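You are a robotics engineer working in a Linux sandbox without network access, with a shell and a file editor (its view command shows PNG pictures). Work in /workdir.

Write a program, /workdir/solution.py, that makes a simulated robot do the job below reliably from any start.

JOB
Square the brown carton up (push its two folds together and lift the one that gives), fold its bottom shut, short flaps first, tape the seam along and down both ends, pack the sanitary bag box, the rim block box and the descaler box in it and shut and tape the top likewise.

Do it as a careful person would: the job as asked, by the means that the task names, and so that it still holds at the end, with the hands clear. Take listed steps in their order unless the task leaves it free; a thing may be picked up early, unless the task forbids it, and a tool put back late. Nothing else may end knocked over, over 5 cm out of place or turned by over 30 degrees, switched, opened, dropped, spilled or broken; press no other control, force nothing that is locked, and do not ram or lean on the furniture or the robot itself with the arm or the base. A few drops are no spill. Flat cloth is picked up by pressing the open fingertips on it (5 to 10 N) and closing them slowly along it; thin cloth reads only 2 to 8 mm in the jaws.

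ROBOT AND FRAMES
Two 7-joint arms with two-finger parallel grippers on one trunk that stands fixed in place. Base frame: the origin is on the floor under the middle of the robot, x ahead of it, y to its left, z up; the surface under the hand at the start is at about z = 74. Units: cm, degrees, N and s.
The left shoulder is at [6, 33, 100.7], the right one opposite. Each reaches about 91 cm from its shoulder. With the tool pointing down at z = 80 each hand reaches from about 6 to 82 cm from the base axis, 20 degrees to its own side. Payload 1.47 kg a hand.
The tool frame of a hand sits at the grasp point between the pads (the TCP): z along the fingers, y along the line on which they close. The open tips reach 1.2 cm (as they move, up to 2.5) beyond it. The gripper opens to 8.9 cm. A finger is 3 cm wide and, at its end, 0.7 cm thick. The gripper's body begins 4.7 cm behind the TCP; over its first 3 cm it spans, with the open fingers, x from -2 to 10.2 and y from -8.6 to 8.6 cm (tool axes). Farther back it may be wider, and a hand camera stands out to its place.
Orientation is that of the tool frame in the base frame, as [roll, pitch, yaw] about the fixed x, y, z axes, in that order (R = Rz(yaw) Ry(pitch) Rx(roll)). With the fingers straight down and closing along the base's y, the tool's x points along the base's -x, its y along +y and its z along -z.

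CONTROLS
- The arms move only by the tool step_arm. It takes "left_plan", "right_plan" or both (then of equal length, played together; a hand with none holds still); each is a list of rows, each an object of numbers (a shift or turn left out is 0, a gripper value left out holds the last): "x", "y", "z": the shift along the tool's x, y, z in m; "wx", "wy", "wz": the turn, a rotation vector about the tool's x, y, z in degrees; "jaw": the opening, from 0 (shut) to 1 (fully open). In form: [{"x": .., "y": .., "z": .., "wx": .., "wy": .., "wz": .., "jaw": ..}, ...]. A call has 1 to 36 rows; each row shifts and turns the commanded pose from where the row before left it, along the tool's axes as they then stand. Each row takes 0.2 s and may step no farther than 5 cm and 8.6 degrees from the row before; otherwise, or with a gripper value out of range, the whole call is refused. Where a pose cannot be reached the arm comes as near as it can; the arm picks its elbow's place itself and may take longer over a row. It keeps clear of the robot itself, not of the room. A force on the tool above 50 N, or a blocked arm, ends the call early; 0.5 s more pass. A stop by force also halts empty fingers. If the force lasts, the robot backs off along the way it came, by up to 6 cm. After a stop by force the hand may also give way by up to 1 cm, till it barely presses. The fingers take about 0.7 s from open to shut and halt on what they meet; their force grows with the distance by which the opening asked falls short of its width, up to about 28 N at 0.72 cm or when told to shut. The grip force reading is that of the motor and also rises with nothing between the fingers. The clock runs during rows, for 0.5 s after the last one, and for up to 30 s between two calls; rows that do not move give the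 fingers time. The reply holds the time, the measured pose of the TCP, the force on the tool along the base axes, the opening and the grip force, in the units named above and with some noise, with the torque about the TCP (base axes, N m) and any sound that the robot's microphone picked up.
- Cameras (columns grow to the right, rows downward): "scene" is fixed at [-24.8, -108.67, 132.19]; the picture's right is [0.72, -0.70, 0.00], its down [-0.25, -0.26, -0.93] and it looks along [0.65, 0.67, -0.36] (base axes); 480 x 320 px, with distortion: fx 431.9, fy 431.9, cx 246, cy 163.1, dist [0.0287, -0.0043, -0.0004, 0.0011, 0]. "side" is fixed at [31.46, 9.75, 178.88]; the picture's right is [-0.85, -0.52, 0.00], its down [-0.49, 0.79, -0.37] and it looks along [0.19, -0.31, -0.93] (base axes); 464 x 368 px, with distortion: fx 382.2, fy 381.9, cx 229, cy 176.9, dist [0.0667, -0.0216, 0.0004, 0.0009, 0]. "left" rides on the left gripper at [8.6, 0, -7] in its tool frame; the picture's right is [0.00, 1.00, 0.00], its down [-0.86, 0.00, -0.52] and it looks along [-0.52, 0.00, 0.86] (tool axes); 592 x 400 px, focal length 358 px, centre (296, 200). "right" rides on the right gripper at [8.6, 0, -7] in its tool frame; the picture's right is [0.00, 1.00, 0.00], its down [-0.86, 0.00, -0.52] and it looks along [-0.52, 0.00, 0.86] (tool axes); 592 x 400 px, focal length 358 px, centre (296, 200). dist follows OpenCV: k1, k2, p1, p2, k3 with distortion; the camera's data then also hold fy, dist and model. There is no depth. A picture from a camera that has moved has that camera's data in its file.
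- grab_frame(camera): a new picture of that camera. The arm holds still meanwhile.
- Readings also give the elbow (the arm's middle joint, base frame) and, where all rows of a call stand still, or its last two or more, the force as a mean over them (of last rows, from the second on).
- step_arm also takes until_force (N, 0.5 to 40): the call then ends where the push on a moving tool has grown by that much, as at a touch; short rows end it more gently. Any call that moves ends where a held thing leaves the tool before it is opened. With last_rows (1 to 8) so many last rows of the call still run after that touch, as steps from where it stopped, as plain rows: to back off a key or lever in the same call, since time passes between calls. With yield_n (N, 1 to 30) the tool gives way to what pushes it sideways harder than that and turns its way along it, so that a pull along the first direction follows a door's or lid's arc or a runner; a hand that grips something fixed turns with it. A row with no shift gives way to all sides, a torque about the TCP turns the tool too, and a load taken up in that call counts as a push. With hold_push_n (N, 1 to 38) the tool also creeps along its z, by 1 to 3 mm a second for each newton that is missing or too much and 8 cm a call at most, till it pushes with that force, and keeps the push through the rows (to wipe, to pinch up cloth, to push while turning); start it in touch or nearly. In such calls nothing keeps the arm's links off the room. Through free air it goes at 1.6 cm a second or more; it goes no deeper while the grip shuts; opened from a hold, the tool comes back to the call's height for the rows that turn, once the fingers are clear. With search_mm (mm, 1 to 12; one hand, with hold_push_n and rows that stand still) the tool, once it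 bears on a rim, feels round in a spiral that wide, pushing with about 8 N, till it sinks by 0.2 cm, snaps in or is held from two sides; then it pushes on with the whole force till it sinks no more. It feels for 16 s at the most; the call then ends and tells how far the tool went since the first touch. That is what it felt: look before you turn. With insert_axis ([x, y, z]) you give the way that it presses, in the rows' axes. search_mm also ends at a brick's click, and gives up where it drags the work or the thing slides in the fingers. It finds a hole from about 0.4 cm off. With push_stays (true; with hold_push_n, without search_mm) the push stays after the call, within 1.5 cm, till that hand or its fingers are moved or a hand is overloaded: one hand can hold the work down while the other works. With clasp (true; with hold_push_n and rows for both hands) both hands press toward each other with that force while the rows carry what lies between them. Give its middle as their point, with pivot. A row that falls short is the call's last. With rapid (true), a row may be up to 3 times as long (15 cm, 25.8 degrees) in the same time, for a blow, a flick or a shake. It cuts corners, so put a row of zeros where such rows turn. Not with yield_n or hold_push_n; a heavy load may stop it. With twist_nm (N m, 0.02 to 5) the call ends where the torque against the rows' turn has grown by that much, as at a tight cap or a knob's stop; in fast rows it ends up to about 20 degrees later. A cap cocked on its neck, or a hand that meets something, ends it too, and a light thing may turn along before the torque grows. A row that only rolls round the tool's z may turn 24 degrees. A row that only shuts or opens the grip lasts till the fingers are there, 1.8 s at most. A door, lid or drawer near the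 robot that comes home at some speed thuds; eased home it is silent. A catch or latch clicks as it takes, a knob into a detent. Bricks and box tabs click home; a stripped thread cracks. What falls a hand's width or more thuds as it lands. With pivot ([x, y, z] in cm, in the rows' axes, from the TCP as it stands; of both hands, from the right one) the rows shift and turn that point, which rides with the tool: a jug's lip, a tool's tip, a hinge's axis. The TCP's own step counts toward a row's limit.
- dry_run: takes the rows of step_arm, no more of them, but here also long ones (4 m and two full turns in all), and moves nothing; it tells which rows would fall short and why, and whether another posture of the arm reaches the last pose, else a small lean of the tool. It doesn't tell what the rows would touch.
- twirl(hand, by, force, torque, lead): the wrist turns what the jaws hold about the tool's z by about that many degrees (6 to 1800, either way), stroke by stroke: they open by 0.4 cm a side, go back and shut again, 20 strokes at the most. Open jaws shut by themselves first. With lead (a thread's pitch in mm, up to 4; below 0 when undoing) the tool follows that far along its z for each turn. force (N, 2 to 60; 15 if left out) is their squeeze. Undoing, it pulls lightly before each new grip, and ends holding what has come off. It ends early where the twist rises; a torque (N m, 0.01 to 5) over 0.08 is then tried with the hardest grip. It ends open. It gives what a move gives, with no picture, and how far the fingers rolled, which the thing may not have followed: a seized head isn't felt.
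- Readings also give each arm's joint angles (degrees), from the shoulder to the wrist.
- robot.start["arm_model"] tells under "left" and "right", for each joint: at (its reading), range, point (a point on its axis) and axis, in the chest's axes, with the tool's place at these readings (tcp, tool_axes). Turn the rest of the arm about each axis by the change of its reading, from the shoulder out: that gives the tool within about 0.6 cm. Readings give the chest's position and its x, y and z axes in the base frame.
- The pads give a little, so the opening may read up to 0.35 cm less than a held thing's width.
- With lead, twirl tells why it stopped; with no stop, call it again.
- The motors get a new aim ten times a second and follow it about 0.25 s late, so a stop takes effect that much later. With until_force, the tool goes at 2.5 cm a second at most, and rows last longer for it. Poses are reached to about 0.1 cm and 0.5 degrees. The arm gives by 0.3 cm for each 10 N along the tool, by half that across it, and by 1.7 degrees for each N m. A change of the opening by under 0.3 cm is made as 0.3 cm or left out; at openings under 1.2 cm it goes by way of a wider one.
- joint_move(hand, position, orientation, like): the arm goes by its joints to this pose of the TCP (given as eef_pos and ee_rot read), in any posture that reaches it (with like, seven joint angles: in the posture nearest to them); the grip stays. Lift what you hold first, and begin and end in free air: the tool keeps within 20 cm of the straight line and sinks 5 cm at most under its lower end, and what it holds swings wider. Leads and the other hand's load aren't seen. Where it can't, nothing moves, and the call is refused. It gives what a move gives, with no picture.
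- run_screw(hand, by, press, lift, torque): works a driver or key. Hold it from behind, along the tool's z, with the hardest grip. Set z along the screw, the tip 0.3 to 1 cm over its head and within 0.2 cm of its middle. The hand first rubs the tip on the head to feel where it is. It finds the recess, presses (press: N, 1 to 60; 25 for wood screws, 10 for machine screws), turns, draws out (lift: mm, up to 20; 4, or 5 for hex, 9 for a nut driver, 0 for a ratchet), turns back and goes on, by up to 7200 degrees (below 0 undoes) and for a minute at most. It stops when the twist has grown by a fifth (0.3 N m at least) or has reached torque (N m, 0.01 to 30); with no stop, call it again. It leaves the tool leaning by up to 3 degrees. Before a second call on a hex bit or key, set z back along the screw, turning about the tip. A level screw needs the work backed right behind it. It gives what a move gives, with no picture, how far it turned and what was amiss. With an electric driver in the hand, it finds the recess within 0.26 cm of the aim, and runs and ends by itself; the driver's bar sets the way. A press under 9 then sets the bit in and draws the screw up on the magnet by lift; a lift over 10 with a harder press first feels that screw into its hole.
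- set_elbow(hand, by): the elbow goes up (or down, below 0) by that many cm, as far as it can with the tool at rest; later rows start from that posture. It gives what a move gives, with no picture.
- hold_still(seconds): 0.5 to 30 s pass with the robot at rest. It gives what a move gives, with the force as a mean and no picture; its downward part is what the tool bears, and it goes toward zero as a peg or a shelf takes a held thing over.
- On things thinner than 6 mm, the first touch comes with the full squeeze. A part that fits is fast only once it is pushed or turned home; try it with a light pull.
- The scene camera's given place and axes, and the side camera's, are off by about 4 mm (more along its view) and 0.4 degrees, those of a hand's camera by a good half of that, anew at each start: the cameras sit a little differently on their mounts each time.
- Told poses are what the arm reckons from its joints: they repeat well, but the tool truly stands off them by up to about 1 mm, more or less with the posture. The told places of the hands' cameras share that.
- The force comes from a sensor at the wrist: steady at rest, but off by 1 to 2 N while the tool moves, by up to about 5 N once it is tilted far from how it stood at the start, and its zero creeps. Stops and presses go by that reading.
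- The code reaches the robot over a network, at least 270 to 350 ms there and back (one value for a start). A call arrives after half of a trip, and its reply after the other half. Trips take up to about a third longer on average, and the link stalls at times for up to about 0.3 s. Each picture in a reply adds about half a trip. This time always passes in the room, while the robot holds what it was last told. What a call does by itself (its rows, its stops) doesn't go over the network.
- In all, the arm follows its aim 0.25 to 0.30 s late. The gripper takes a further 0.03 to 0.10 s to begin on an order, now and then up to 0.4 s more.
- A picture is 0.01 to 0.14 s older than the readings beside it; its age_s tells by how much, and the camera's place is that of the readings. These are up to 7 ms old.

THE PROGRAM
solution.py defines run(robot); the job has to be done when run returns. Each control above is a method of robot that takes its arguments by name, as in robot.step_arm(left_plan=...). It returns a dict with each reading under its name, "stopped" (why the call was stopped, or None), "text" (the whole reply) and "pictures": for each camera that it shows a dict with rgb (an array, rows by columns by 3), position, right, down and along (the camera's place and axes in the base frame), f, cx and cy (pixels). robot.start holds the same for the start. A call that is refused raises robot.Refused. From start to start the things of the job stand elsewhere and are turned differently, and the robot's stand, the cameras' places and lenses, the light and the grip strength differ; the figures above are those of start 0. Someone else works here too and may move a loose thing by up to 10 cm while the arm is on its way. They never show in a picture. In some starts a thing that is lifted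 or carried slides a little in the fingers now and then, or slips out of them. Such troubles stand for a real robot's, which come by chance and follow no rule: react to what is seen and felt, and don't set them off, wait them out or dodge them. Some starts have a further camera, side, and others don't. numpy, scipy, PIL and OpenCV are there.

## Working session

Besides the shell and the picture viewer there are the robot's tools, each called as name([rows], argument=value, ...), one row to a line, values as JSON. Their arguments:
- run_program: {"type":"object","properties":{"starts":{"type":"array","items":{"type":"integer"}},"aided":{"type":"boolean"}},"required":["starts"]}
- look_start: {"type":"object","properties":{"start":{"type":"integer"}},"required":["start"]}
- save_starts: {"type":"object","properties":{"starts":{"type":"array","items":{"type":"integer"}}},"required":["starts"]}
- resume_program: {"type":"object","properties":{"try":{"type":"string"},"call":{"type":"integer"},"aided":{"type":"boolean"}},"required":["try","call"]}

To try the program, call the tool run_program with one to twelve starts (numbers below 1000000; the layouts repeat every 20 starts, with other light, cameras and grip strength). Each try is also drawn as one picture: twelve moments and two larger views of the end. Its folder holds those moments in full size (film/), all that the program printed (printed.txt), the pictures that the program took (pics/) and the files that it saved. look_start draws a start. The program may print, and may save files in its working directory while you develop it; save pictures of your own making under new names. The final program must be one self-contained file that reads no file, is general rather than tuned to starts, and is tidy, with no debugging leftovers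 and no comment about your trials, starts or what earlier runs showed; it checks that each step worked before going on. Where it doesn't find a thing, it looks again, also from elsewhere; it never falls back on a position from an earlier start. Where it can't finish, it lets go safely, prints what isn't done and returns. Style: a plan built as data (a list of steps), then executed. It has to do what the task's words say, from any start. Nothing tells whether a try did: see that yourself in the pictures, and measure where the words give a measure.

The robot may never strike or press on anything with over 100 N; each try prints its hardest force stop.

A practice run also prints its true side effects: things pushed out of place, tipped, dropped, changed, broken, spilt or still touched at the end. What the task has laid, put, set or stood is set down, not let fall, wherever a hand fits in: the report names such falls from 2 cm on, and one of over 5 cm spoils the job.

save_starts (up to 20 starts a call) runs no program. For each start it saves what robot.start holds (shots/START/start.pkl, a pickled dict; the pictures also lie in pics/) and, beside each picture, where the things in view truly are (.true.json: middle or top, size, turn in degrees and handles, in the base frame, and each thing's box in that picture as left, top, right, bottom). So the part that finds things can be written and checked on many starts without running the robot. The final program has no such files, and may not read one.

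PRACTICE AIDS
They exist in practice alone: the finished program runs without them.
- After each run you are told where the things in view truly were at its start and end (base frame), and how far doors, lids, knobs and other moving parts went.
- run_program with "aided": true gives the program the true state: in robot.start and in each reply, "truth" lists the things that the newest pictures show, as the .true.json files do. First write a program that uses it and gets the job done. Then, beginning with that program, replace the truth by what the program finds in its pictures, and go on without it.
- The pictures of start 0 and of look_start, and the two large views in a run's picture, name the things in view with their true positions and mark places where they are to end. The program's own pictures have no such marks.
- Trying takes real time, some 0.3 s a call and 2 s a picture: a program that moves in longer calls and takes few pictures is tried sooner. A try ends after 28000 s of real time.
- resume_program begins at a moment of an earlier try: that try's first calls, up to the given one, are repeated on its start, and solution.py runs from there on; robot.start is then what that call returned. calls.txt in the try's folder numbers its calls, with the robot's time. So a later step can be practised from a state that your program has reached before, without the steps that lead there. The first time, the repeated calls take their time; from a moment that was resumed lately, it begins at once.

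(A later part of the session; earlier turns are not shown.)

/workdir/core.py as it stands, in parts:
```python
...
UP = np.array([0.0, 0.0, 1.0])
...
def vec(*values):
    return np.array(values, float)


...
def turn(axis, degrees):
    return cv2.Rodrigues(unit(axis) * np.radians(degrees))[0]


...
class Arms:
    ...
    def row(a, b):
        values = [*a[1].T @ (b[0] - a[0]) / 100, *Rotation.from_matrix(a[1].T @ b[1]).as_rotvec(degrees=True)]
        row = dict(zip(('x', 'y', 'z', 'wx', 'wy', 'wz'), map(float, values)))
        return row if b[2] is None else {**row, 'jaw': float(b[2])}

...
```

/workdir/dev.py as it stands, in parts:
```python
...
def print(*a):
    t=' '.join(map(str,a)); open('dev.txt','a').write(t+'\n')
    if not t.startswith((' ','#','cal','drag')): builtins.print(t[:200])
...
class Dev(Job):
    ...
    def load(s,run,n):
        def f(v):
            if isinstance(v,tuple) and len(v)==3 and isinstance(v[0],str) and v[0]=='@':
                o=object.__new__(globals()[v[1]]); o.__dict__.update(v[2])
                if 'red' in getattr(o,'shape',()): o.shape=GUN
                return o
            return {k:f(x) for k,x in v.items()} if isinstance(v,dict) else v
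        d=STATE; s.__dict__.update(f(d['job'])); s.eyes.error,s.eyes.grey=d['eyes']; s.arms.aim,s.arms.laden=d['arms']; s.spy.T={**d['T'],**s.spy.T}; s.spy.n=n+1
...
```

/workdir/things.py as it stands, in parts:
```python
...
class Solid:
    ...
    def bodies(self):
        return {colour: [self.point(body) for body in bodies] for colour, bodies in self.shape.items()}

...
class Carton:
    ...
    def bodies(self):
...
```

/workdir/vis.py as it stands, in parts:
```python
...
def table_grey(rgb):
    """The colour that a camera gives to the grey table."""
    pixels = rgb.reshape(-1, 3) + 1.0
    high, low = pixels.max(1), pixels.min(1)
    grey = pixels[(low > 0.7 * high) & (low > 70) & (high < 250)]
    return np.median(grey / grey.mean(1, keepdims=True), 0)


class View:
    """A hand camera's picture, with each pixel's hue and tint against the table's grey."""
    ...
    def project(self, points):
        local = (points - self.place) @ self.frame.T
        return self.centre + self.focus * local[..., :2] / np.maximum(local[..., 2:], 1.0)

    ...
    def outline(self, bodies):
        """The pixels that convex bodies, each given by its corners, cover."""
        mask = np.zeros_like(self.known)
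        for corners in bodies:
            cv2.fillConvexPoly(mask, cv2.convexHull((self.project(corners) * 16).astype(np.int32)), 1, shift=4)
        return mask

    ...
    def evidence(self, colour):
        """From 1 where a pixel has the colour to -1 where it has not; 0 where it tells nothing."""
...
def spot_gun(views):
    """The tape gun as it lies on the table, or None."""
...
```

View /workdir/runs/066_start1/film.png

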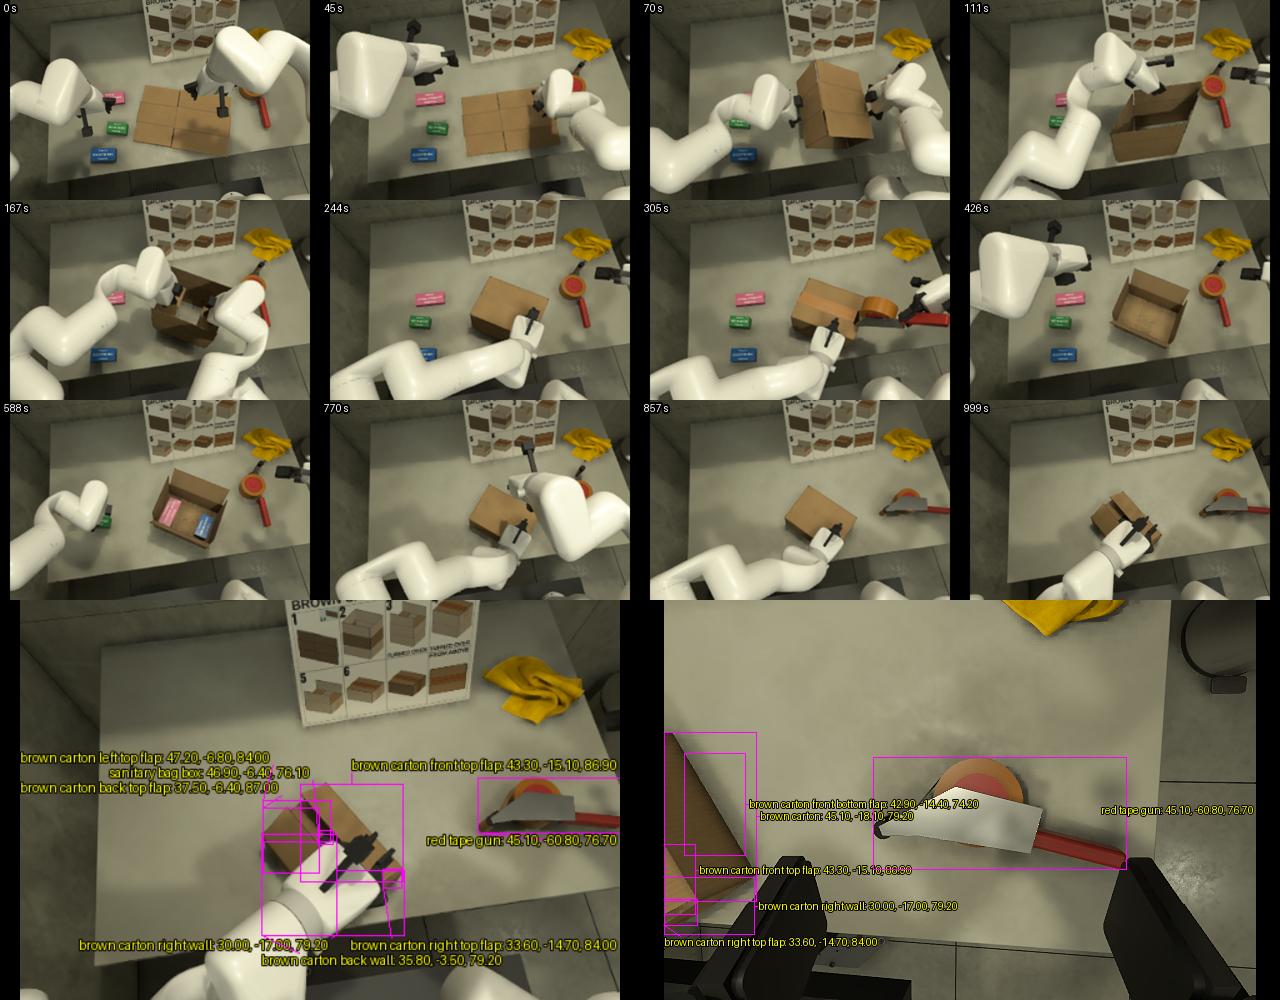

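```bash
cd /workdir; cat lg.py; python3 - <<'E'
import pickle,numpy as np
def L(run):
    f=open(f'runs/{run}/log.pkl','rb'); out=[]
    while True:
        try: out.append(pickle.load(f))
        except EOFError: return out
log=L('066_start1')
for n,k,kw,r in log:
    if 324<=n<=333 or 358<=n<=368:
        rows=kw.get('right_plan') or kw.get('left_plan') or []
        print(n,k,list(kw)[:2],len(rows),r.get('clock'),r.get('right_eef_pos'),r.get('right_gripper_width'),r.get('right_grasp_force'),r.get('right_contact_force'),r.get('right_ft_torque'),(r.get('stopped') or '')[:40],[l for l in r.get('text','').split('\n') if l.startswith('heard')])
import glob
for d in sorted(glob.glob('runs/06[1-6]_start*')):
    try: log=L(d[5:])
    except: continue
    for i,(n,k,kw,r) in enumerate(log):
        s=r.get('stopped') or ''
        if 'left the tool' in s:
            h='left' if 'left hand' in s else 'right'
            p=[x[3] for x in log[:i] if h+'_eef_pos' in x[3]][-1]
            if p[h+'_gripper_width']>1.5 and p[h+'_grasp_force']>3: print(d,n,s[:32],p[h+'_eef_pos'],r[h+'_eef_pos'],p[h+'_gripper_width'],p[h+'_grasp_force'],r[h+'_gripper_width'],round(r['clock']-p['clock'],1),[l for l in r.get('text','').split('\n') if l.startswith('heard')])
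E
```

```text
import pickle,sys,numpy as np
def log(run):
    f=open(f'runs/{run}/log.pkl','rb'); L=[]
    while True:
        try: L.append(pickle.load(f))
        except EOFError: return L
if __name__=='__main__':
    a,b=(int(sys.argv[2]),int(sys.argv[3])) if len(sys.argv)>2 else (0,9999)
    I=lambda v:' '.join(f'{x:4.0f}' for x in v)
    for n,k,kw,r in log(sys.argv[1]):
        if a<=n<=b and k!='grab_frame': print(n,k[:6],max([len(v) for v in kw.values() if isinstance(v,list)]+[0]),'|',I(r['left_joint angles']),'e',I(r['left_elbow']),'|',I(r['right_joint angles']),'e',I(r['right_elbow']),(r['stopped'] or '')[:40])
324 grab_frame ['camera'] 0 None None None None None None  []
325 step_arm ['right_plan'] 5 722.5 [45.78, -55.06, 82.24] 4.9 0.0 [0.2, 0.2, 0.0] [-0.07, 0.05, 0.02]  []
326 step_arm ['right_plan'] 3 724.0 [45.79, -55.11, 77.3] 4.9 0.1 [0.2, 0.1, 0.2] [-0.07, 0.05, 0.02]  []
327 step_arm ['right_plan'] 1 725.5 [45.79, -55.03, 77.24] 2.2 26.3 [0.8, -0.5, 0.1] [-0.03, 0.12, -0.02]  []
328 step_arm ['right_plan'] 4 727.5 [45.78, -55.02, 82.19] 2.2 25.4 [0.0, -0.1, -4.1] [-0.11, 0.35, 0.03]  []
329 step_arm ['right_plan'] 7 729.9 [45.91, -55.14, 97.94] 0.0 21.3 [0.2, 0.2, 0.1] [-0.07, 0.06, 0.0] stopped in row 6 (right hand): the held  []
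330 grab_frame ['camera'] 0 None None None None None None  []
331 hold_still ['seconds'] 0 731.6 [45.9, -55.14, 97.94] 0.0 20.9 [0.0, 0.2, 0.1] [-0.06, 0.04, 0.01]  []
332 step_arm ['left_plan', 'right_plan'] 1 733.6 [45.9, -55.14, 97.94] 2.66 0.1 [0.1, 0.2, 0.1] [-0.07, 0.04, 0.01]  []
333 step_arm ['left_plan', 'right_plan'] 13 737.0 [43.8, -54.97, 110.03] 2.66 0.1 [0.2, 0.0, 0.0] [-0.05, 0.06, 0.03]  []
358 grab_frame ['camera'] 0 None None None None None None  []
359 step_arm ['right_plan'] 5 789.0 [42.86, -58.79, 82.27] 4.82 0.0 [0.1, 0.1, 0.3] [-0.07, 0.06, 0.03]  []
360 step_arm ['right_plan'] 3 790.5 [42.9, -58.85, 77.28] 4.82 0.1 [0.1, 0.0, 0.3] [-0.06, 0.07, 0.03]  []
361 step_arm ['right_plan'] 1 791.9 [42.86, -58.8, 77.29] 2.2 26.3 [0.4, 0.2, 2.5] [0.07, 0.01, -0.05]  []
362 step_arm ['right_plan'] 4 793.6 [42.84, -58.77, 82.24] 2.2 26.4 [0.2, 0.1, -4.3] [-0.19, 0.32, 0.01]  []
363 step_arm ['right_plan'] 7 795.8 [42.87, -58.79, 101.26] 2.2 25.7 [0.3, 0.0, -4.2] [-0.17, 0.34, 0.03]  []
364 step_arm ['right_plan'] 19 797.8 [43.35, -51.97, 102.93] 0.0 21.5 [0.3, -0.1, -0.1] [-0.02, 0.04, 0.04] stopped in row 4 (right hand): the held  ['heard: thud']
365 grab_frame ['camera'] 0 None None None None None None  []
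366 hold_still ['seconds'] 0 799.6 [43.34, -51.96, 102.9] 0.0 21.0 [0.0, 0.1, -0.1] [-0.04, 0.0, 0.02]  []
367 step_arm ['left_plan', 'right_plan'] 1 801.6 [43.34, -51.96, 102.91] 2.66 0.0 [0.0, 0.0, 0.0] [-0.03, 0.02, 0.03]  []
368 step_arm ['left_plan', 'right_plan'] 13 805.0 [41.97, -52.53, 109.97] 2.66 0.0 [0.0, -0.1, 0.2] [-0.02, 0.02, 0.02]  []
runs/061_start13 21 stopped in row 3 (right hand): t [44.43, -44.3, 77.5] [43.91, -44.33, 81.59] 5.09 3.1 4.86 1.4 []
runs/061_start13 163 stopped in row 5 (left hand): th [47.52, -7.0, 88.29] [47.78, -7.06, 88.17] 7.33 3.5 7.14 2.1 []
runs/061_start13 166 stopped in row 8 (left hand): th [51.75, -8.15, 83.3] [51.44, -8.23, 81.63] 7.3 3.4 7.14 2.2 []
runs/061_start13 243 stopped in row 8 (left hand): th [46.4, -0.62, 78.04] [46.36, -0.56, 101.09] 4.56 8.6 4.07 2.6 ['heard: thud']
runs/061_start15 162 stopped in row 13 (right hand):  [41.72, -34.86, 89.7] [42.08, -34.77, 89.29] 7.18 4.1 7.07 4.0 []
runs/061_start15 164 stopped in row 4 (left hand): th [47.49, -6.52, 88.41] [47.76, -6.57, 88.38] 7.26 4.7 7.07 1.8 []
runs/061_start17 21 stopped in row 3 (right hand): t [41.41, -33.13, 77.47] [40.94, -32.85, 81.57] 5.0 3.3 4.84 1.3 []
runs/061_start17 162 stopped in row 18 (right hand):  [41.81, -34.94, 89.82] [42.48, -34.7, 88.7] 7.24 4.4 7.08 4.6 []
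runs/061_start17 164 stopped in row 11 (right hand):  [42.49, -34.66, 88.73] [42.55, -34.92, 86.57] 7.24 3.9 7.0 3.4 []
runs/061_start29 21 stopped in row 3 (right hand): t [44.44, -40.34, 77.45] [44.46, -40.15, 81.66] 4.99 4.6 4.8 1.4 []
runs/061_start29 161 stopped in row 6 (right hand): t [36.31, -32.59, 88.74] [36.67, -32.84, 90.25] 7.22 5.1 7.1 2.6 []
runs/061_start29 164 stopped in row 18 (right hand):  [42.44, -34.67, 88.8] [41.62, -34.93, 82.95] 7.29 3.7 7.14 5.5 []
runs/061_start29 166 stopped in row 7 (right hand): t [41.47, -34.73, 82.9] [38.33, -33.8, 83.08] 7.25 3.7 7.14 2.9 []
runs/061_start29 168 stopped in row 5 (right hand): t [36.82, -32.89, 83.23] [36.8, -32.99, 81.8] 7.25 3.5 7.14 2.2 []
runs/061_start29 195 stopped in row 8 (left hand): th [59.36, 5.09, 77.14] [59.37, 5.13, 100.06] 5.42 11.2 5.07 2.5 ['heard: thud']
runs/061_start29 217 stopped in row 8 (left hand): th [59.52, 5.14, 77.13] [59.48, 5.07, 99.46] 5.42 11.5 4.99 2.5 ['heard: thud']
runs/061_start36 162 stopped in row 8 (right hand): t [41.59, -34.93, 89.79] [41.64, -34.87, 91.74] 7.19 3.7 7.08 2.9 []
runs/061_start36 166 stopped in row 9 (left hand): th [51.58, -7.64, 83.13] [51.47, -7.5, 81.47] 7.19 3.3 7.08 2.4 []
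runs/062_start15 168 stopped in row 9 (left hand): th [51.8, -7.47, 83.09] [51.48, -7.54, 81.43] 7.18 4.2 7.07 2.5 []
runs/063_start13 165 stopped in row 34 (left hand): t [46.63, -6.54, 89.45] [47.52, -6.65, 85.07] 7.37 4.3 7.11 7.4 []
runs/063_start13 168 stopped in row 4 (left hand): th [51.84, -8.35, 81.86] [51.7, -8.04, 81.49] 7.37 4.8 7.07 1.6 []
runs/063_start15 167 stopped in row 4 (left hand): th [51.77, -7.6, 81.59] [51.46, -7.57, 81.49] 7.26 4.0 7.07 1.4 []
runs/063_start4 21 stopped in row 3 (right hand): t [42.12, -31.95, 77.5] [41.87, -31.66, 81.6] 4.79 3.7 4.98 1.5 []
runs/063_start4 165 stopped in row 25 (left hand): t [45.82, -6.04, 89.57] [46.76, -6.7, 88.29] 7.26 4.3 7.11 5.8 []
runs/063_start4 167 stopped in row 5 (left hand): th [45.84, -6.27, 82.9] [48.82, -6.69, 82.98] 7.18 3.9 7.11 1.7 []
runs/063_start4 169 stopped in row 4 (right hand): t [36.12, -32.88, 81.53] [35.46, -33.57, 81.45] 7.18 4.1 6.99 1.7 []
runs/063_start6 165 stopped in row 9 (right hand): t [35.94, -31.57, 88.73] [38.45, -33.38, 90.05] 7.11 4.6 6.97 2.7 []
runs/063_start6 169 stopped in row 4 (left hand): th [51.71, -7.6, 81.59] [51.59, -7.49, 81.65] 7.17 4.3 7.0 1.7 []
runs/063_start7 21 stopped in row 3 (right hand): t [43.55, -34.43, 77.54] [42.99, -34.49, 81.58] 5.04 3.3 4.9 1.4 []
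runs/063_start7 167 stopped in row 4 (left hand): th [51.85, -7.67, 81.57] [51.69, -7.47, 81.6] 7.24 4.7 7.09 1.6 []
runs/063_start8 21 stopped in row 3 (right hand): t [45.42, -30.09, 77.56] [44.85, -30.12, 81.11] 5.0 3.1 4.88 1.2 []
runs/063_start8 167 stopped in row 3 (left hand): th [51.97, -7.71, 81.64] [51.69, -7.81, 81.58] 7.29 5.0 7.07 1.6 []
runs/064_start4 165 stopped in row 4 (left hand): th [50.46, -8.02, 81.28] [50.42, -7.69, 81.06] 9.01 3.2 8.89 1.6 []
runs/066_start0 22 stopped in row 3 (right hand): t [44.53, -33.24, 77.55] [43.87, -32.98, 81.44] 5.05 3.2 4.89 1.5 []
runs/066_start1 252 stopped in row 5 (left hand): th [48.07, 16.12, 78.02] [48.07, 16.13, 89.18] 4.57 12.1 4.07 1.6 []
runs/066_start1 329 stopped in row 6 (right hand): t [45.78, -55.02, 82.19] [45.91, -55.14, 97.94] 2.2 25.4 0.0 2.4 []
runs/066_start1 364 stopped in row 4 (right hand): t [42.87, -58.79, 101.26] [43.35, -51.97, 102.93] 2.2 25.7 0.0 2.0 ['heard: thud']
runs/066_start11 224 stopped in row 4 (left hand): th [29.53, 13.61, 77.37] [29.39, 13.55, 86.58] 5.21 16.7 4.68 1.6 []
runs/066_start18 21 stopped in row 3 (right hand): t [44.7, -35.57, 77.5] [44.28, -35.74, 81.72] 5.04 3.3 4.88 1.3 []
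runs/066_start19 20 stopped in row 5 (right hand): t [36.69, -35.03, 77.44] [39.22, -33.32, 77.62] 5.04 3.4 4.91 1.8 []
runs/066_start19 22 stopped in row 3 (right hand): t [40.95, -31.68, 77.5] [40.75, -31.52, 81.55] 5.0 5.9 4.77 1.4 []
runs/066_start4 247 stopped in row 4 (left hand): th [29.62, 19.32, 100.54] [31.23, 13.55, 100.43] 5.21 16.3 4.75 2.9 ['heard: thud']
```

```bash
cd /workdir; ls runs/066_start1/pics | grep png | tr '\n' ' ' | cut -c1100-; cat mont.py; grep -n "" runs/066_start1/calls.txt | sed -n '360,366p;385,400p' | cut -c1-150; python3 - <<'E'
import pickle
for k in ('d21_upright','d22_upright','d25_upright','d28_upright'):
    d=pickle.load(open(f'runs/066_start1/{k}.pkl','rb')); print(d['T']['red tape gun'])
E
```

```text
.png 440_right.png 443_right.png 447_right.png 448_side.png 455_left.png 456_right.png 468_right.png 471_right.png 474_right.png 477_right.png 480_right.png 481_side.png 488_left.png 489_right.png 501_right.png 504_right.png 507_right.png 510_right.png 513_right.png 514_side.png 
import sys, cv2, numpy as np
def mont(files,out,cols=2,scale=1.0,label=True):
    ims=[cv2.imread(f) if isinstance(f,str) else f for f in files]
    ims=[cv2.resize(i,None,fx=scale,fy=scale,interpolation=cv2.INTER_CUBIC if scale>1 else cv2.INTER_AREA) for i in ims]
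    h=max(i.shape[0] for i in ims); w=max(i.shape[1] for i in ims)
    rows=(len(ims)+cols-1)//cols
    M=np.zeros((rows*h,cols*w,3),np.uint8)
    for k,i in enumerate(ims):
        r,c=divmod(k,cols); M[r*h:r*h+i.shape[0],c*w:c*w+i.shape[1]]=i
        if label and isinstance(files[k],str): cv2.putText(M,files[k][-26:],(c*w+3,r*h+12),cv2.FONT_HERSHEY_SIMPLEX,0.4,(0,255,255),1)
    cv2.imwrite(out,M)
if __name__=='__main__':
    mont(sys.argv[4:],sys.argv[1],int(sys.argv[2]),float(sys.argv[3]))
360:360 790.5 s step_arm
361:361 791.9 s step_arm
362:362 793.6 s step_arm
363:363 795.8 s step_arm
364:364 797.8 s step_arm
365:365 798.1 s grab_frame
366:366 799.6 s hold_still
385:385 843.2 s joint_move
386:386 844.3 s step_arm
387:387 844.6 s grab_frame
388:388 847.3 s joint_move
389:389 848.3 s step_arm
390:390 848.6 s grab_frame
391:391 852.2 s joint_move
392:392 853.2 s step_arm
393:393 853.5 s grab_frame
394:394 857.4 s joint_move
395:395 858.4 s step_arm
396:396 858.8 s grab_frame
397:397 861.0 s grab_frame
398:398 862.5 s hold_still
399:399 864.9 s step_arm
400:400 868.5 s step_arm
{'name': 'red tape gun', 'centre': [51.1, -53.6, 76.9], 'size': [30.7, 12.5, 5.8], 'yaw': -3.0, 'tilt': 0, 'foot_top_z': [74.0, 79.8], 'handles': [[41.7, -54.8, 76.9]]}
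{'name': 'red tape gun', 'centre': [47.8, -56.3, 76.9], 'size': [30.7, 12.5, 5.8], 'yaw': 8.0, 'tilt': 0, 'foot_top_z': [74.0, 79.8], 'handles': [[38.8, -59.4, 76.9]]}
{'name': 'red tape gun', 'centre': [45.1, -60.8, 76.7], 'size': [30.7, 12.5, 5.8], 'yaw': 77.0, 'tilt': 176, 'foot_top_z': [72.7, 80.8], 'handles': [[41.3, -69.5, 76.1]]}
{'name': 'red tape gun', 'centre': [45.1, -60.8, 76.7], 'size': [30.7, 12.5, 5.8], 'yaw': 77.0, 'tilt': 176, 'foot_top_z': [72.7, 80.8], 'handles': [[41.3, -69.5, 76.1]]}
```

```bash
cd /workdir; P=runs/066_start1/pics; python3 mont.py v/a.png 2 1.0 $P/507_right.png $P/510_right.png $P/513_right.png $P/514_side.png $P/504_right.png $(ls $P/*_right.png | sed -n '3p')
```

```text
(no output)
```

View /workdir/v/a.png

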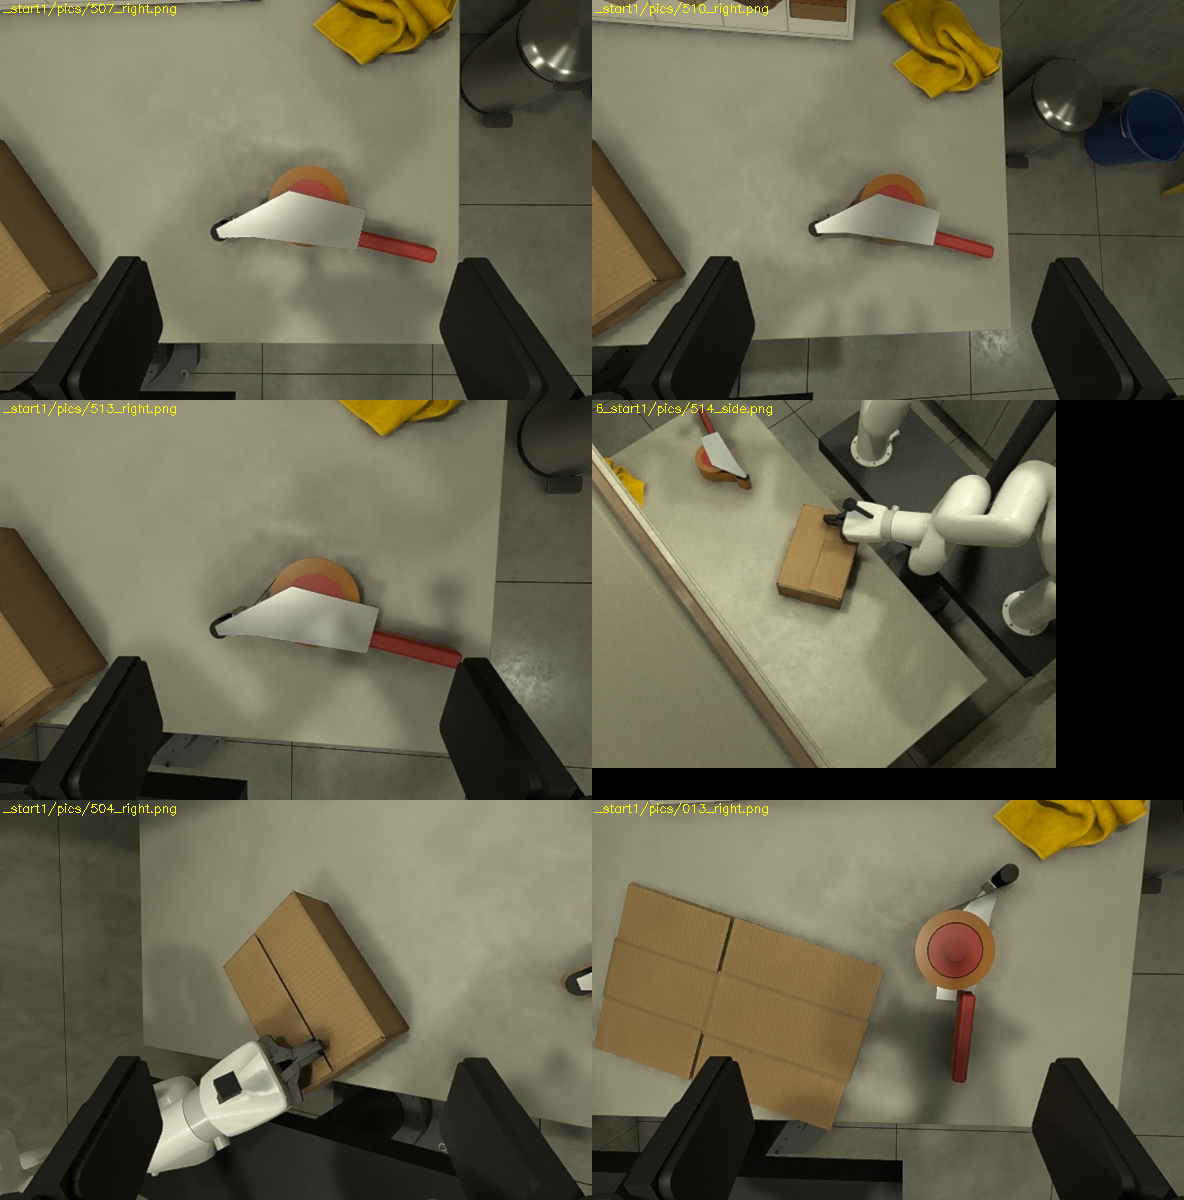

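```bash
cd /workdir; cat > gf.py <<'E'
import json,cv2,numpy as np,pickle
src=''.join(open(f).read() for f in ('core.py','things.py','vis.py'))
exec('\n'.join(l for l in src.split('\n') if not l.endswith('#D')))
np.set_printoptions(precision=1,suppress=True,linewidth=190)
def view(path,grey=None):
    d=json.load(open(path+'.json')); rgb=cv2.imread(path+'.png')[...,::-1].astype(float)
    pic=dict(rgb=rgb,position=d['position'],right=d['right'],down=d['down'],along=d['along'],f=d.get('f',358),cx=d.get('cx',296),cy=d.get('cy',200))
    v=View(pic,table_grey(rgb) if grey is None else grey); v.rgb=rgb; return v
E
cat runs/066_start1/pics/513_right.json; python3 - <<'E'
exec(open('/workdir/gf.py').read())
F=turn(UP,77)@turn((0,1,0),-3.7)@turn((1,0,0),180); c=vec(45.1,-60.8,76.7)
ims=[]
for n in ('513','507'):
  v=view(f'/workdir/runs/066_start1/pics/{n}_right')
  for w in (-2.85,0):
    U,Vv=np.meshgrid(np.arange(-17,17,1/30),np.arange(8,-8,-1/30)); P=c+np.stack([U,Vv,w+0*U],-1)@F.T
    px=v.project(P).astype(np.float32); im=cv2.remap(v.rgb[...,::-1].astype(np.uint8),px[...,0],px[...,1],cv2.INTER_CUBIC)
    for u in range(-16,17,2): cv2.line(im,(int((u+17)*30),0),(int((u+17)*30),480),(255,0,0) if u%10 else (0,255,0),1)
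    for u in range(-6,8,2): cv2.line(im,(0,int((8-u)*30)),(1020,int((8-u)*30)),(255,0,0) if u else (0,255,0),1)
    ims.append(im)
cv2.imwrite('/workdir/v/a.png',np.vstack(ims[:2]))
E
```

```text
{"position": [51.68, -61.29, 122.06], "right": [0.0028, -0.992, -0.126], "down": [-0.9948, -0.0156, 0.1006], "along": [-0.1017, 0.1251, -0.9869], "f": 358.4, "cx": 296.0, "cy": 200.0, "age_s": 0.045}
```

View /workdir/v/a.png

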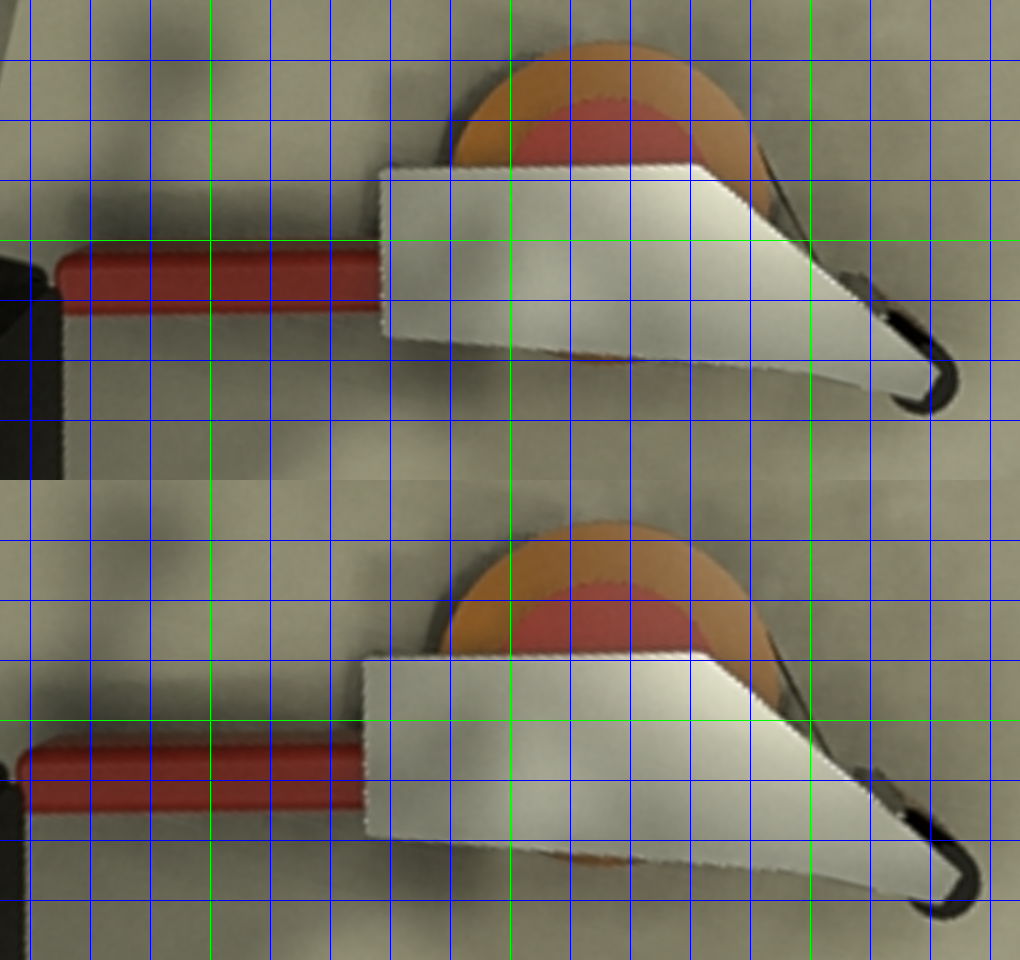

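```bash
cd /workdir; for d in runs/066_start*; do echo $d $(grep "red tape" $d/dev.txt | grep -o " a[01]\.[0-9]*") '|' $(grep inhand $d/dev.txt | grep -o " a[01]\.[0-9]*"); done; echo; for d in runs/066_start*; do echo $d $(grep "^  tape" $d/dev.txt | cut -c7-) ; done;  for d in runs/066_start*; do echo $d $(grep "^  rolled" $d/dev.txt | cut -c9-) ; done; for d in runs/066_start*; do echo $d $(grep -E "^  (sanit|rim|desc)" $d/dev.txt | grep -o " a[01]\.[0-9]*") '|' $(grep "saw" $d/dev.txt | grep -o " a[01]\.[0-9]*" | sort | head -3); done
```

```text
runs/066_start0 a0.86 a0.82 a0.73 a0.82 a0.74 | a1.00 a0.93 a0.99 a0.96 a0.98 a1.00 a0.94
runs/066_start1 a0.86 a0.82 a0.70 a0.84 a0.82 | a1.00 a0.94 a1.00 a0.99 a0.99
runs/066_start10 a0.88 a0.79 a0.71 a0.79 a0.72 | a1.00 a0.92 a0.99 a0.97 a0.98 a0.99 a0.94
runs/066_start11 a0.87 a0.83 a0.74 a0.83 a0.73 | a1.00 a0.92 a0.98 a0.98 a0.98 a1.00 a0.93
runs/066_start18 a0.89 a0.83 a0.71 a0.82 a0.71 | a1.00 a0.93 a0.99 a0.99 a0.99 a1.00 a0.91
runs/066_start19 a0.87 a0.82 a0.73 a0.82 a0.73 | a1.00 a0.96 a0.99 a0.96 a0.97 a1.00 a0.96
runs/066_start2 a0.84 a0.83 a0.73 a0.83 a0.73 | a1.00 a0.93 a0.98 a0.98 a0.99 a1.00 a0.93
runs/066_start4 a0.87 a0.82 a0.74 a0.83 a0.75 | a1.00 a0.93 a0.99 a0.98 a0.97 a1.00 a0.94
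runs/066_start5 a0.83 a0.82 a0.73 a0.81 a0.73 | a1.00 a0.96 a1.00 a0.98 a0.99 a1.00 a0.96
runs/066_start6 a0.88 a0.80 a0.69 a0.79 a0.69 | a1.00 a0.95 a0.99 a0.98 a0.98 a1.00 a0.94

runs/066_start0 [0.67, 0.69, 0.68, 0.66, 0.67, 0.66, 0.18, 0.53] [0.67, 0.67, 0.66, 0.66, 0.66, 0.65, 0.18, 0.37]
runs/066_start1 [0.73, 0.73, 0.72, 0.73, 0.72, 0.71, 0.22, 0.62]
runs/066_start10 [0.72, 0.72, 0.74, 0.7, 0.71, 0.72, 0.26, 0.63] [0.71, 0.73, 0.71, 0.71, 0.72, 0.7, 0.24, 0.44]
runs/066_start11 [0.67, 0.67, 0.67, 0.66, 0.66, 0.67, 0.23, 0.42] [0.66, 0.65, 0.66, 0.66, 0.65, 0.66, 0.23, 0.36]
runs/066_start18 [0.72, 0.7, 0.71, 0.7, 0.71, 0.69, 0.22, 0.55] [0.69, 0.68, 0.69, 0.69, 0.67, 0.68, 0.21, 0.32]
runs/066_start19 [0.71, 0.72, 0.71, 0.71, 0.7, 0.71, 0.24, 0.73] [0.72, 0.71, 0.71, 0.71, 0.7, 0.72, 0.24, 0.46]
runs/066_start2 [0.67, 0.66, 0.67, 0.65, 0.65, 0.66, 0.22, 0.41] [0.66, 0.64, 0.64, 0.65, 0.65, 0.65, 0.25, 0.36]
runs/066_start4 [0.67, 0.68, 0.7, 0.7, 0.7, 0.7, 0.21, 0.5] [0.65, 0.66, 0.69, 0.68, 0.68, 0.67, 0.22, 0.41]
runs/066_start5 [0.67, 0.67, 0.68, 0.68, 0.69, 0.68, 0.25, 0.51] [0.66, 0.67, 0.66, 0.67, 0.67, 0.68, 0.25, 0.27]
runs/066_start6 [0.68, 0.68, 0.68, 0.66, 0.67, 0.66, 0.24, 0.54] [0.67, 0.65, 0.67, 0.66, 0.67, 0.67, 0.24, 0.29]
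runs/066_start0 {0: 0.22, 90: 0.0, 180: 0.01, 270: 0.01} {0: 0.01, 90: 0.0, 180: 0.21, 270: 0.01}
runs/066_start1 {0: 0.28, 90: 0.01, 180: 0.01, 270: 0.01} {0: 0.04, 90: 0.02, 180: 0.27, 270: 0.01}
runs/066_start10 {0: 0.28, 90: 0.02, 180: 0.0, 270: 0.01} {0: 0.02, 90: 0.04, 180: 0.31, 270: 0.0}
runs/066_start11 {0: 0.26, 90: 0.01, 180: 0.01, 270: 0.01} {0: 0.0, 90: 0.01, 180: 0.29, 270: 0.03}
runs/066_start18 {0: 0.24, 90: 0.01, 180: 0.0, 270: 0.01} {0: 0.01, 90: 0.02, 180: 0.25, 270: 0.01}
runs/066_start19 {0: 0.26, 90: 0.01, 180: 0.01, 270: 0.02} {0: 0.01, 90: 0.01, 180: 0.31, 270: 0.01}
runs/066_start2 {0: 0.24, 90: 0.01, 180: 0.0, 270: 0.0} {0: 0.01, 90: 0.01, 180: 0.27, 270: 0.0}
runs/066_start4 {0: 0.24, 90: 0.01, 180: 0.01, 270: 0.0} {0: 0.0, 90: 0.0, 180: 0.33, 270: 0.01}
runs/066_start5 {0: 0.27, 90: 0.0, 180: 0.03, 270: 0.0} {0: 0.01, 90: 0.02, 180: 0.28, 270: 0.02}
runs/066_start6 {0: 0.25, 90: 0.04, 180: 0.01, 270: 0.02} {0: 0.01, 90: 0.02, 180: 0.28, 270: 0.01}
runs/066_start0 a0.96 a0.90 a0.84 a0.96 a0.97 a0.99 a0.83 a0.97 a0.91 a0.96 a0.99 | a0.89 a0.90 a0.91
runs/066_start1 a0.97 a0.94 a0.92 a0.99 a0.99 a0.99 a0.99 a0.98 a0.92 a0.98 a0.99 a0.98 | a0.90 a0.90 a0.91
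runs/066_start10 a0.96 a0.81 a0.80 a0.95 a0.98 a0.99 a0.92 a0.91 a0.97 a0.92 a0.96 | a0.90 a0.90 a0.91
runs/066_start11 a0.95 a0.94 a0.83 a0.96 a0.98 a0.98 a0.93 a0.93 a0.96 a0.98 a0.84 a0.97 | a0.89 a0.90 a0.90
runs/066_start18 a0.98 a0.85 a0.94 a0.99 a0.99 a0.99 a0.99 a0.98 a0.96 a0.99 a0.99 | a0.90 a0.90 a0.93
runs/066_start19 a0.98 a0.92 a0.96 a0.90 a0.99 a0.99 a0.97 a0.99 a0.92 a0.97 a0.99 | a0.88 a0.90 a0.93
runs/066_start2 a0.97 a0.90 a0.80 a0.98 a0.99 a0.98 a0.97 a0.98 a0.96 a0.96 a0.98 | a0.89 a0.89 a0.89
runs/066_start4 a0.97 a0.92 a0.91 a0.97 a0.99 a0.99 a0.95 a0.97 a0.97 a0.98 a0.93 a0.97 a0.97 | a0.90 a0.90 a0.90
runs/066_start5 a0.94 a0.95 a0.90 a0.93 a0.98 a0.98 a0.93 a0.96 a0.92 a0.91 a0.97 | a0.90 a0.90 a0.90
runs/066_start6 a0.97 a0.90 a0.93 a0.95 a0.99 a0.99 a0.96 a0.97 a0.97 a0.96 a0.98 | a0.90 a0.90 a0.91
```

```bash
cd /workdir; cat > gl.py <<'E'
exec(open('/workdir/gf.py').read())
import glob,re
def gun_views(run):
    """right pictures taken from high above the gun's place"""
    out=[]; fs=sorted(glob.glob(f'runs/{run}/pics/*_right.json')); grey=None
    for f in fs:
        d=json.load(open(f))
        if grey is None and not f.endswith('000_right.json'): grey=table_grey(cv2.imread(f[:-5]+'.png')[...,::-1].astype(float))
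        p=vec(*d['position']); a=vec(*d['along']); t=p+a*(76-p[2])/a[2]
        if t[1]<-40 and grey is not None: out.append((f[:-5],view(f[:-5],grey),p))
    return out
E
python3 - <<'E'
exec(open('/workdir/gl.py').read())
vs=gun_views('066_start6'); print([(f[-9:-6],p) for f,v,p in vs])
ims=[]
for f,v,p in [vs[i] for i in (3,4,7)]:
    g=spot_gun([v]); print(f,g and (g.middle,g.yaw,g.agreement))
    if not g: continue
    c=v.project(g.middle).astype(int); r=int(17*358/(p[2]-77)); row=[]
    for im in (v.rgb[...,::-1].astype(np.uint8),*[cv2.cvtColor((v.evidence(k)*127+127).astype(np.uint8),cv2.COLOR_GRAY2BGR) for k in ('red','gun')]):
        im=im.copy(); k=(None,'red','gun')[len(row)]
        if k: cv2.drawContours(im,cv2.findContours(v.outline(g.bodies()[k]),cv2.RETR_LIST,cv2.CHAIN_APPROX_NONE)[0],-1,(0,255,0),1)
        row.append(cv2.resize(cv2.getRectSubPix(im,(2*r,2*r),tuple(map(float,c))),(360,360)))
    ims.append(np.hstack(row))
cv2.imwrite('/workdir/v/a.png',np.vstack(ims))
E
```

```text
[('007', array([ 49.9, -46. , 122. ])), ('013', array([ 55. , -46. , 129.1])), ('020', array([ 54.3, -67.5, 104.1])), ('133', array([ 50.5, -57.6, 127.1])), ('136', array([ 46.8, -59.5, 105.3])), ('182', array([ 50.5, -57.8, 127.1])), ('346', array([ 50.5, -57.8, 127.1])), ('349', array([ 46.6, -59.6, 105.3])), ('391', array([ 50.5, -57.7, 127.1]))]
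runs/066_start6/pics/133_right (array([ 50.5, -58. ,  76.9]), np.float64(0.480362655380634), np.float64(0.6852970341656901))
runs/066_start6/pics/136_right (array([ 50.5, -58. ,  76.9]), np.float64(0.3847427368680919), np.float64(0.7944729642494851))
runs/066_start6/pics/349_right (array([ 50.4, -58. ,  76.9]), np.float64(0.3269845176847748), np.float64(0.7871011415735869))
```

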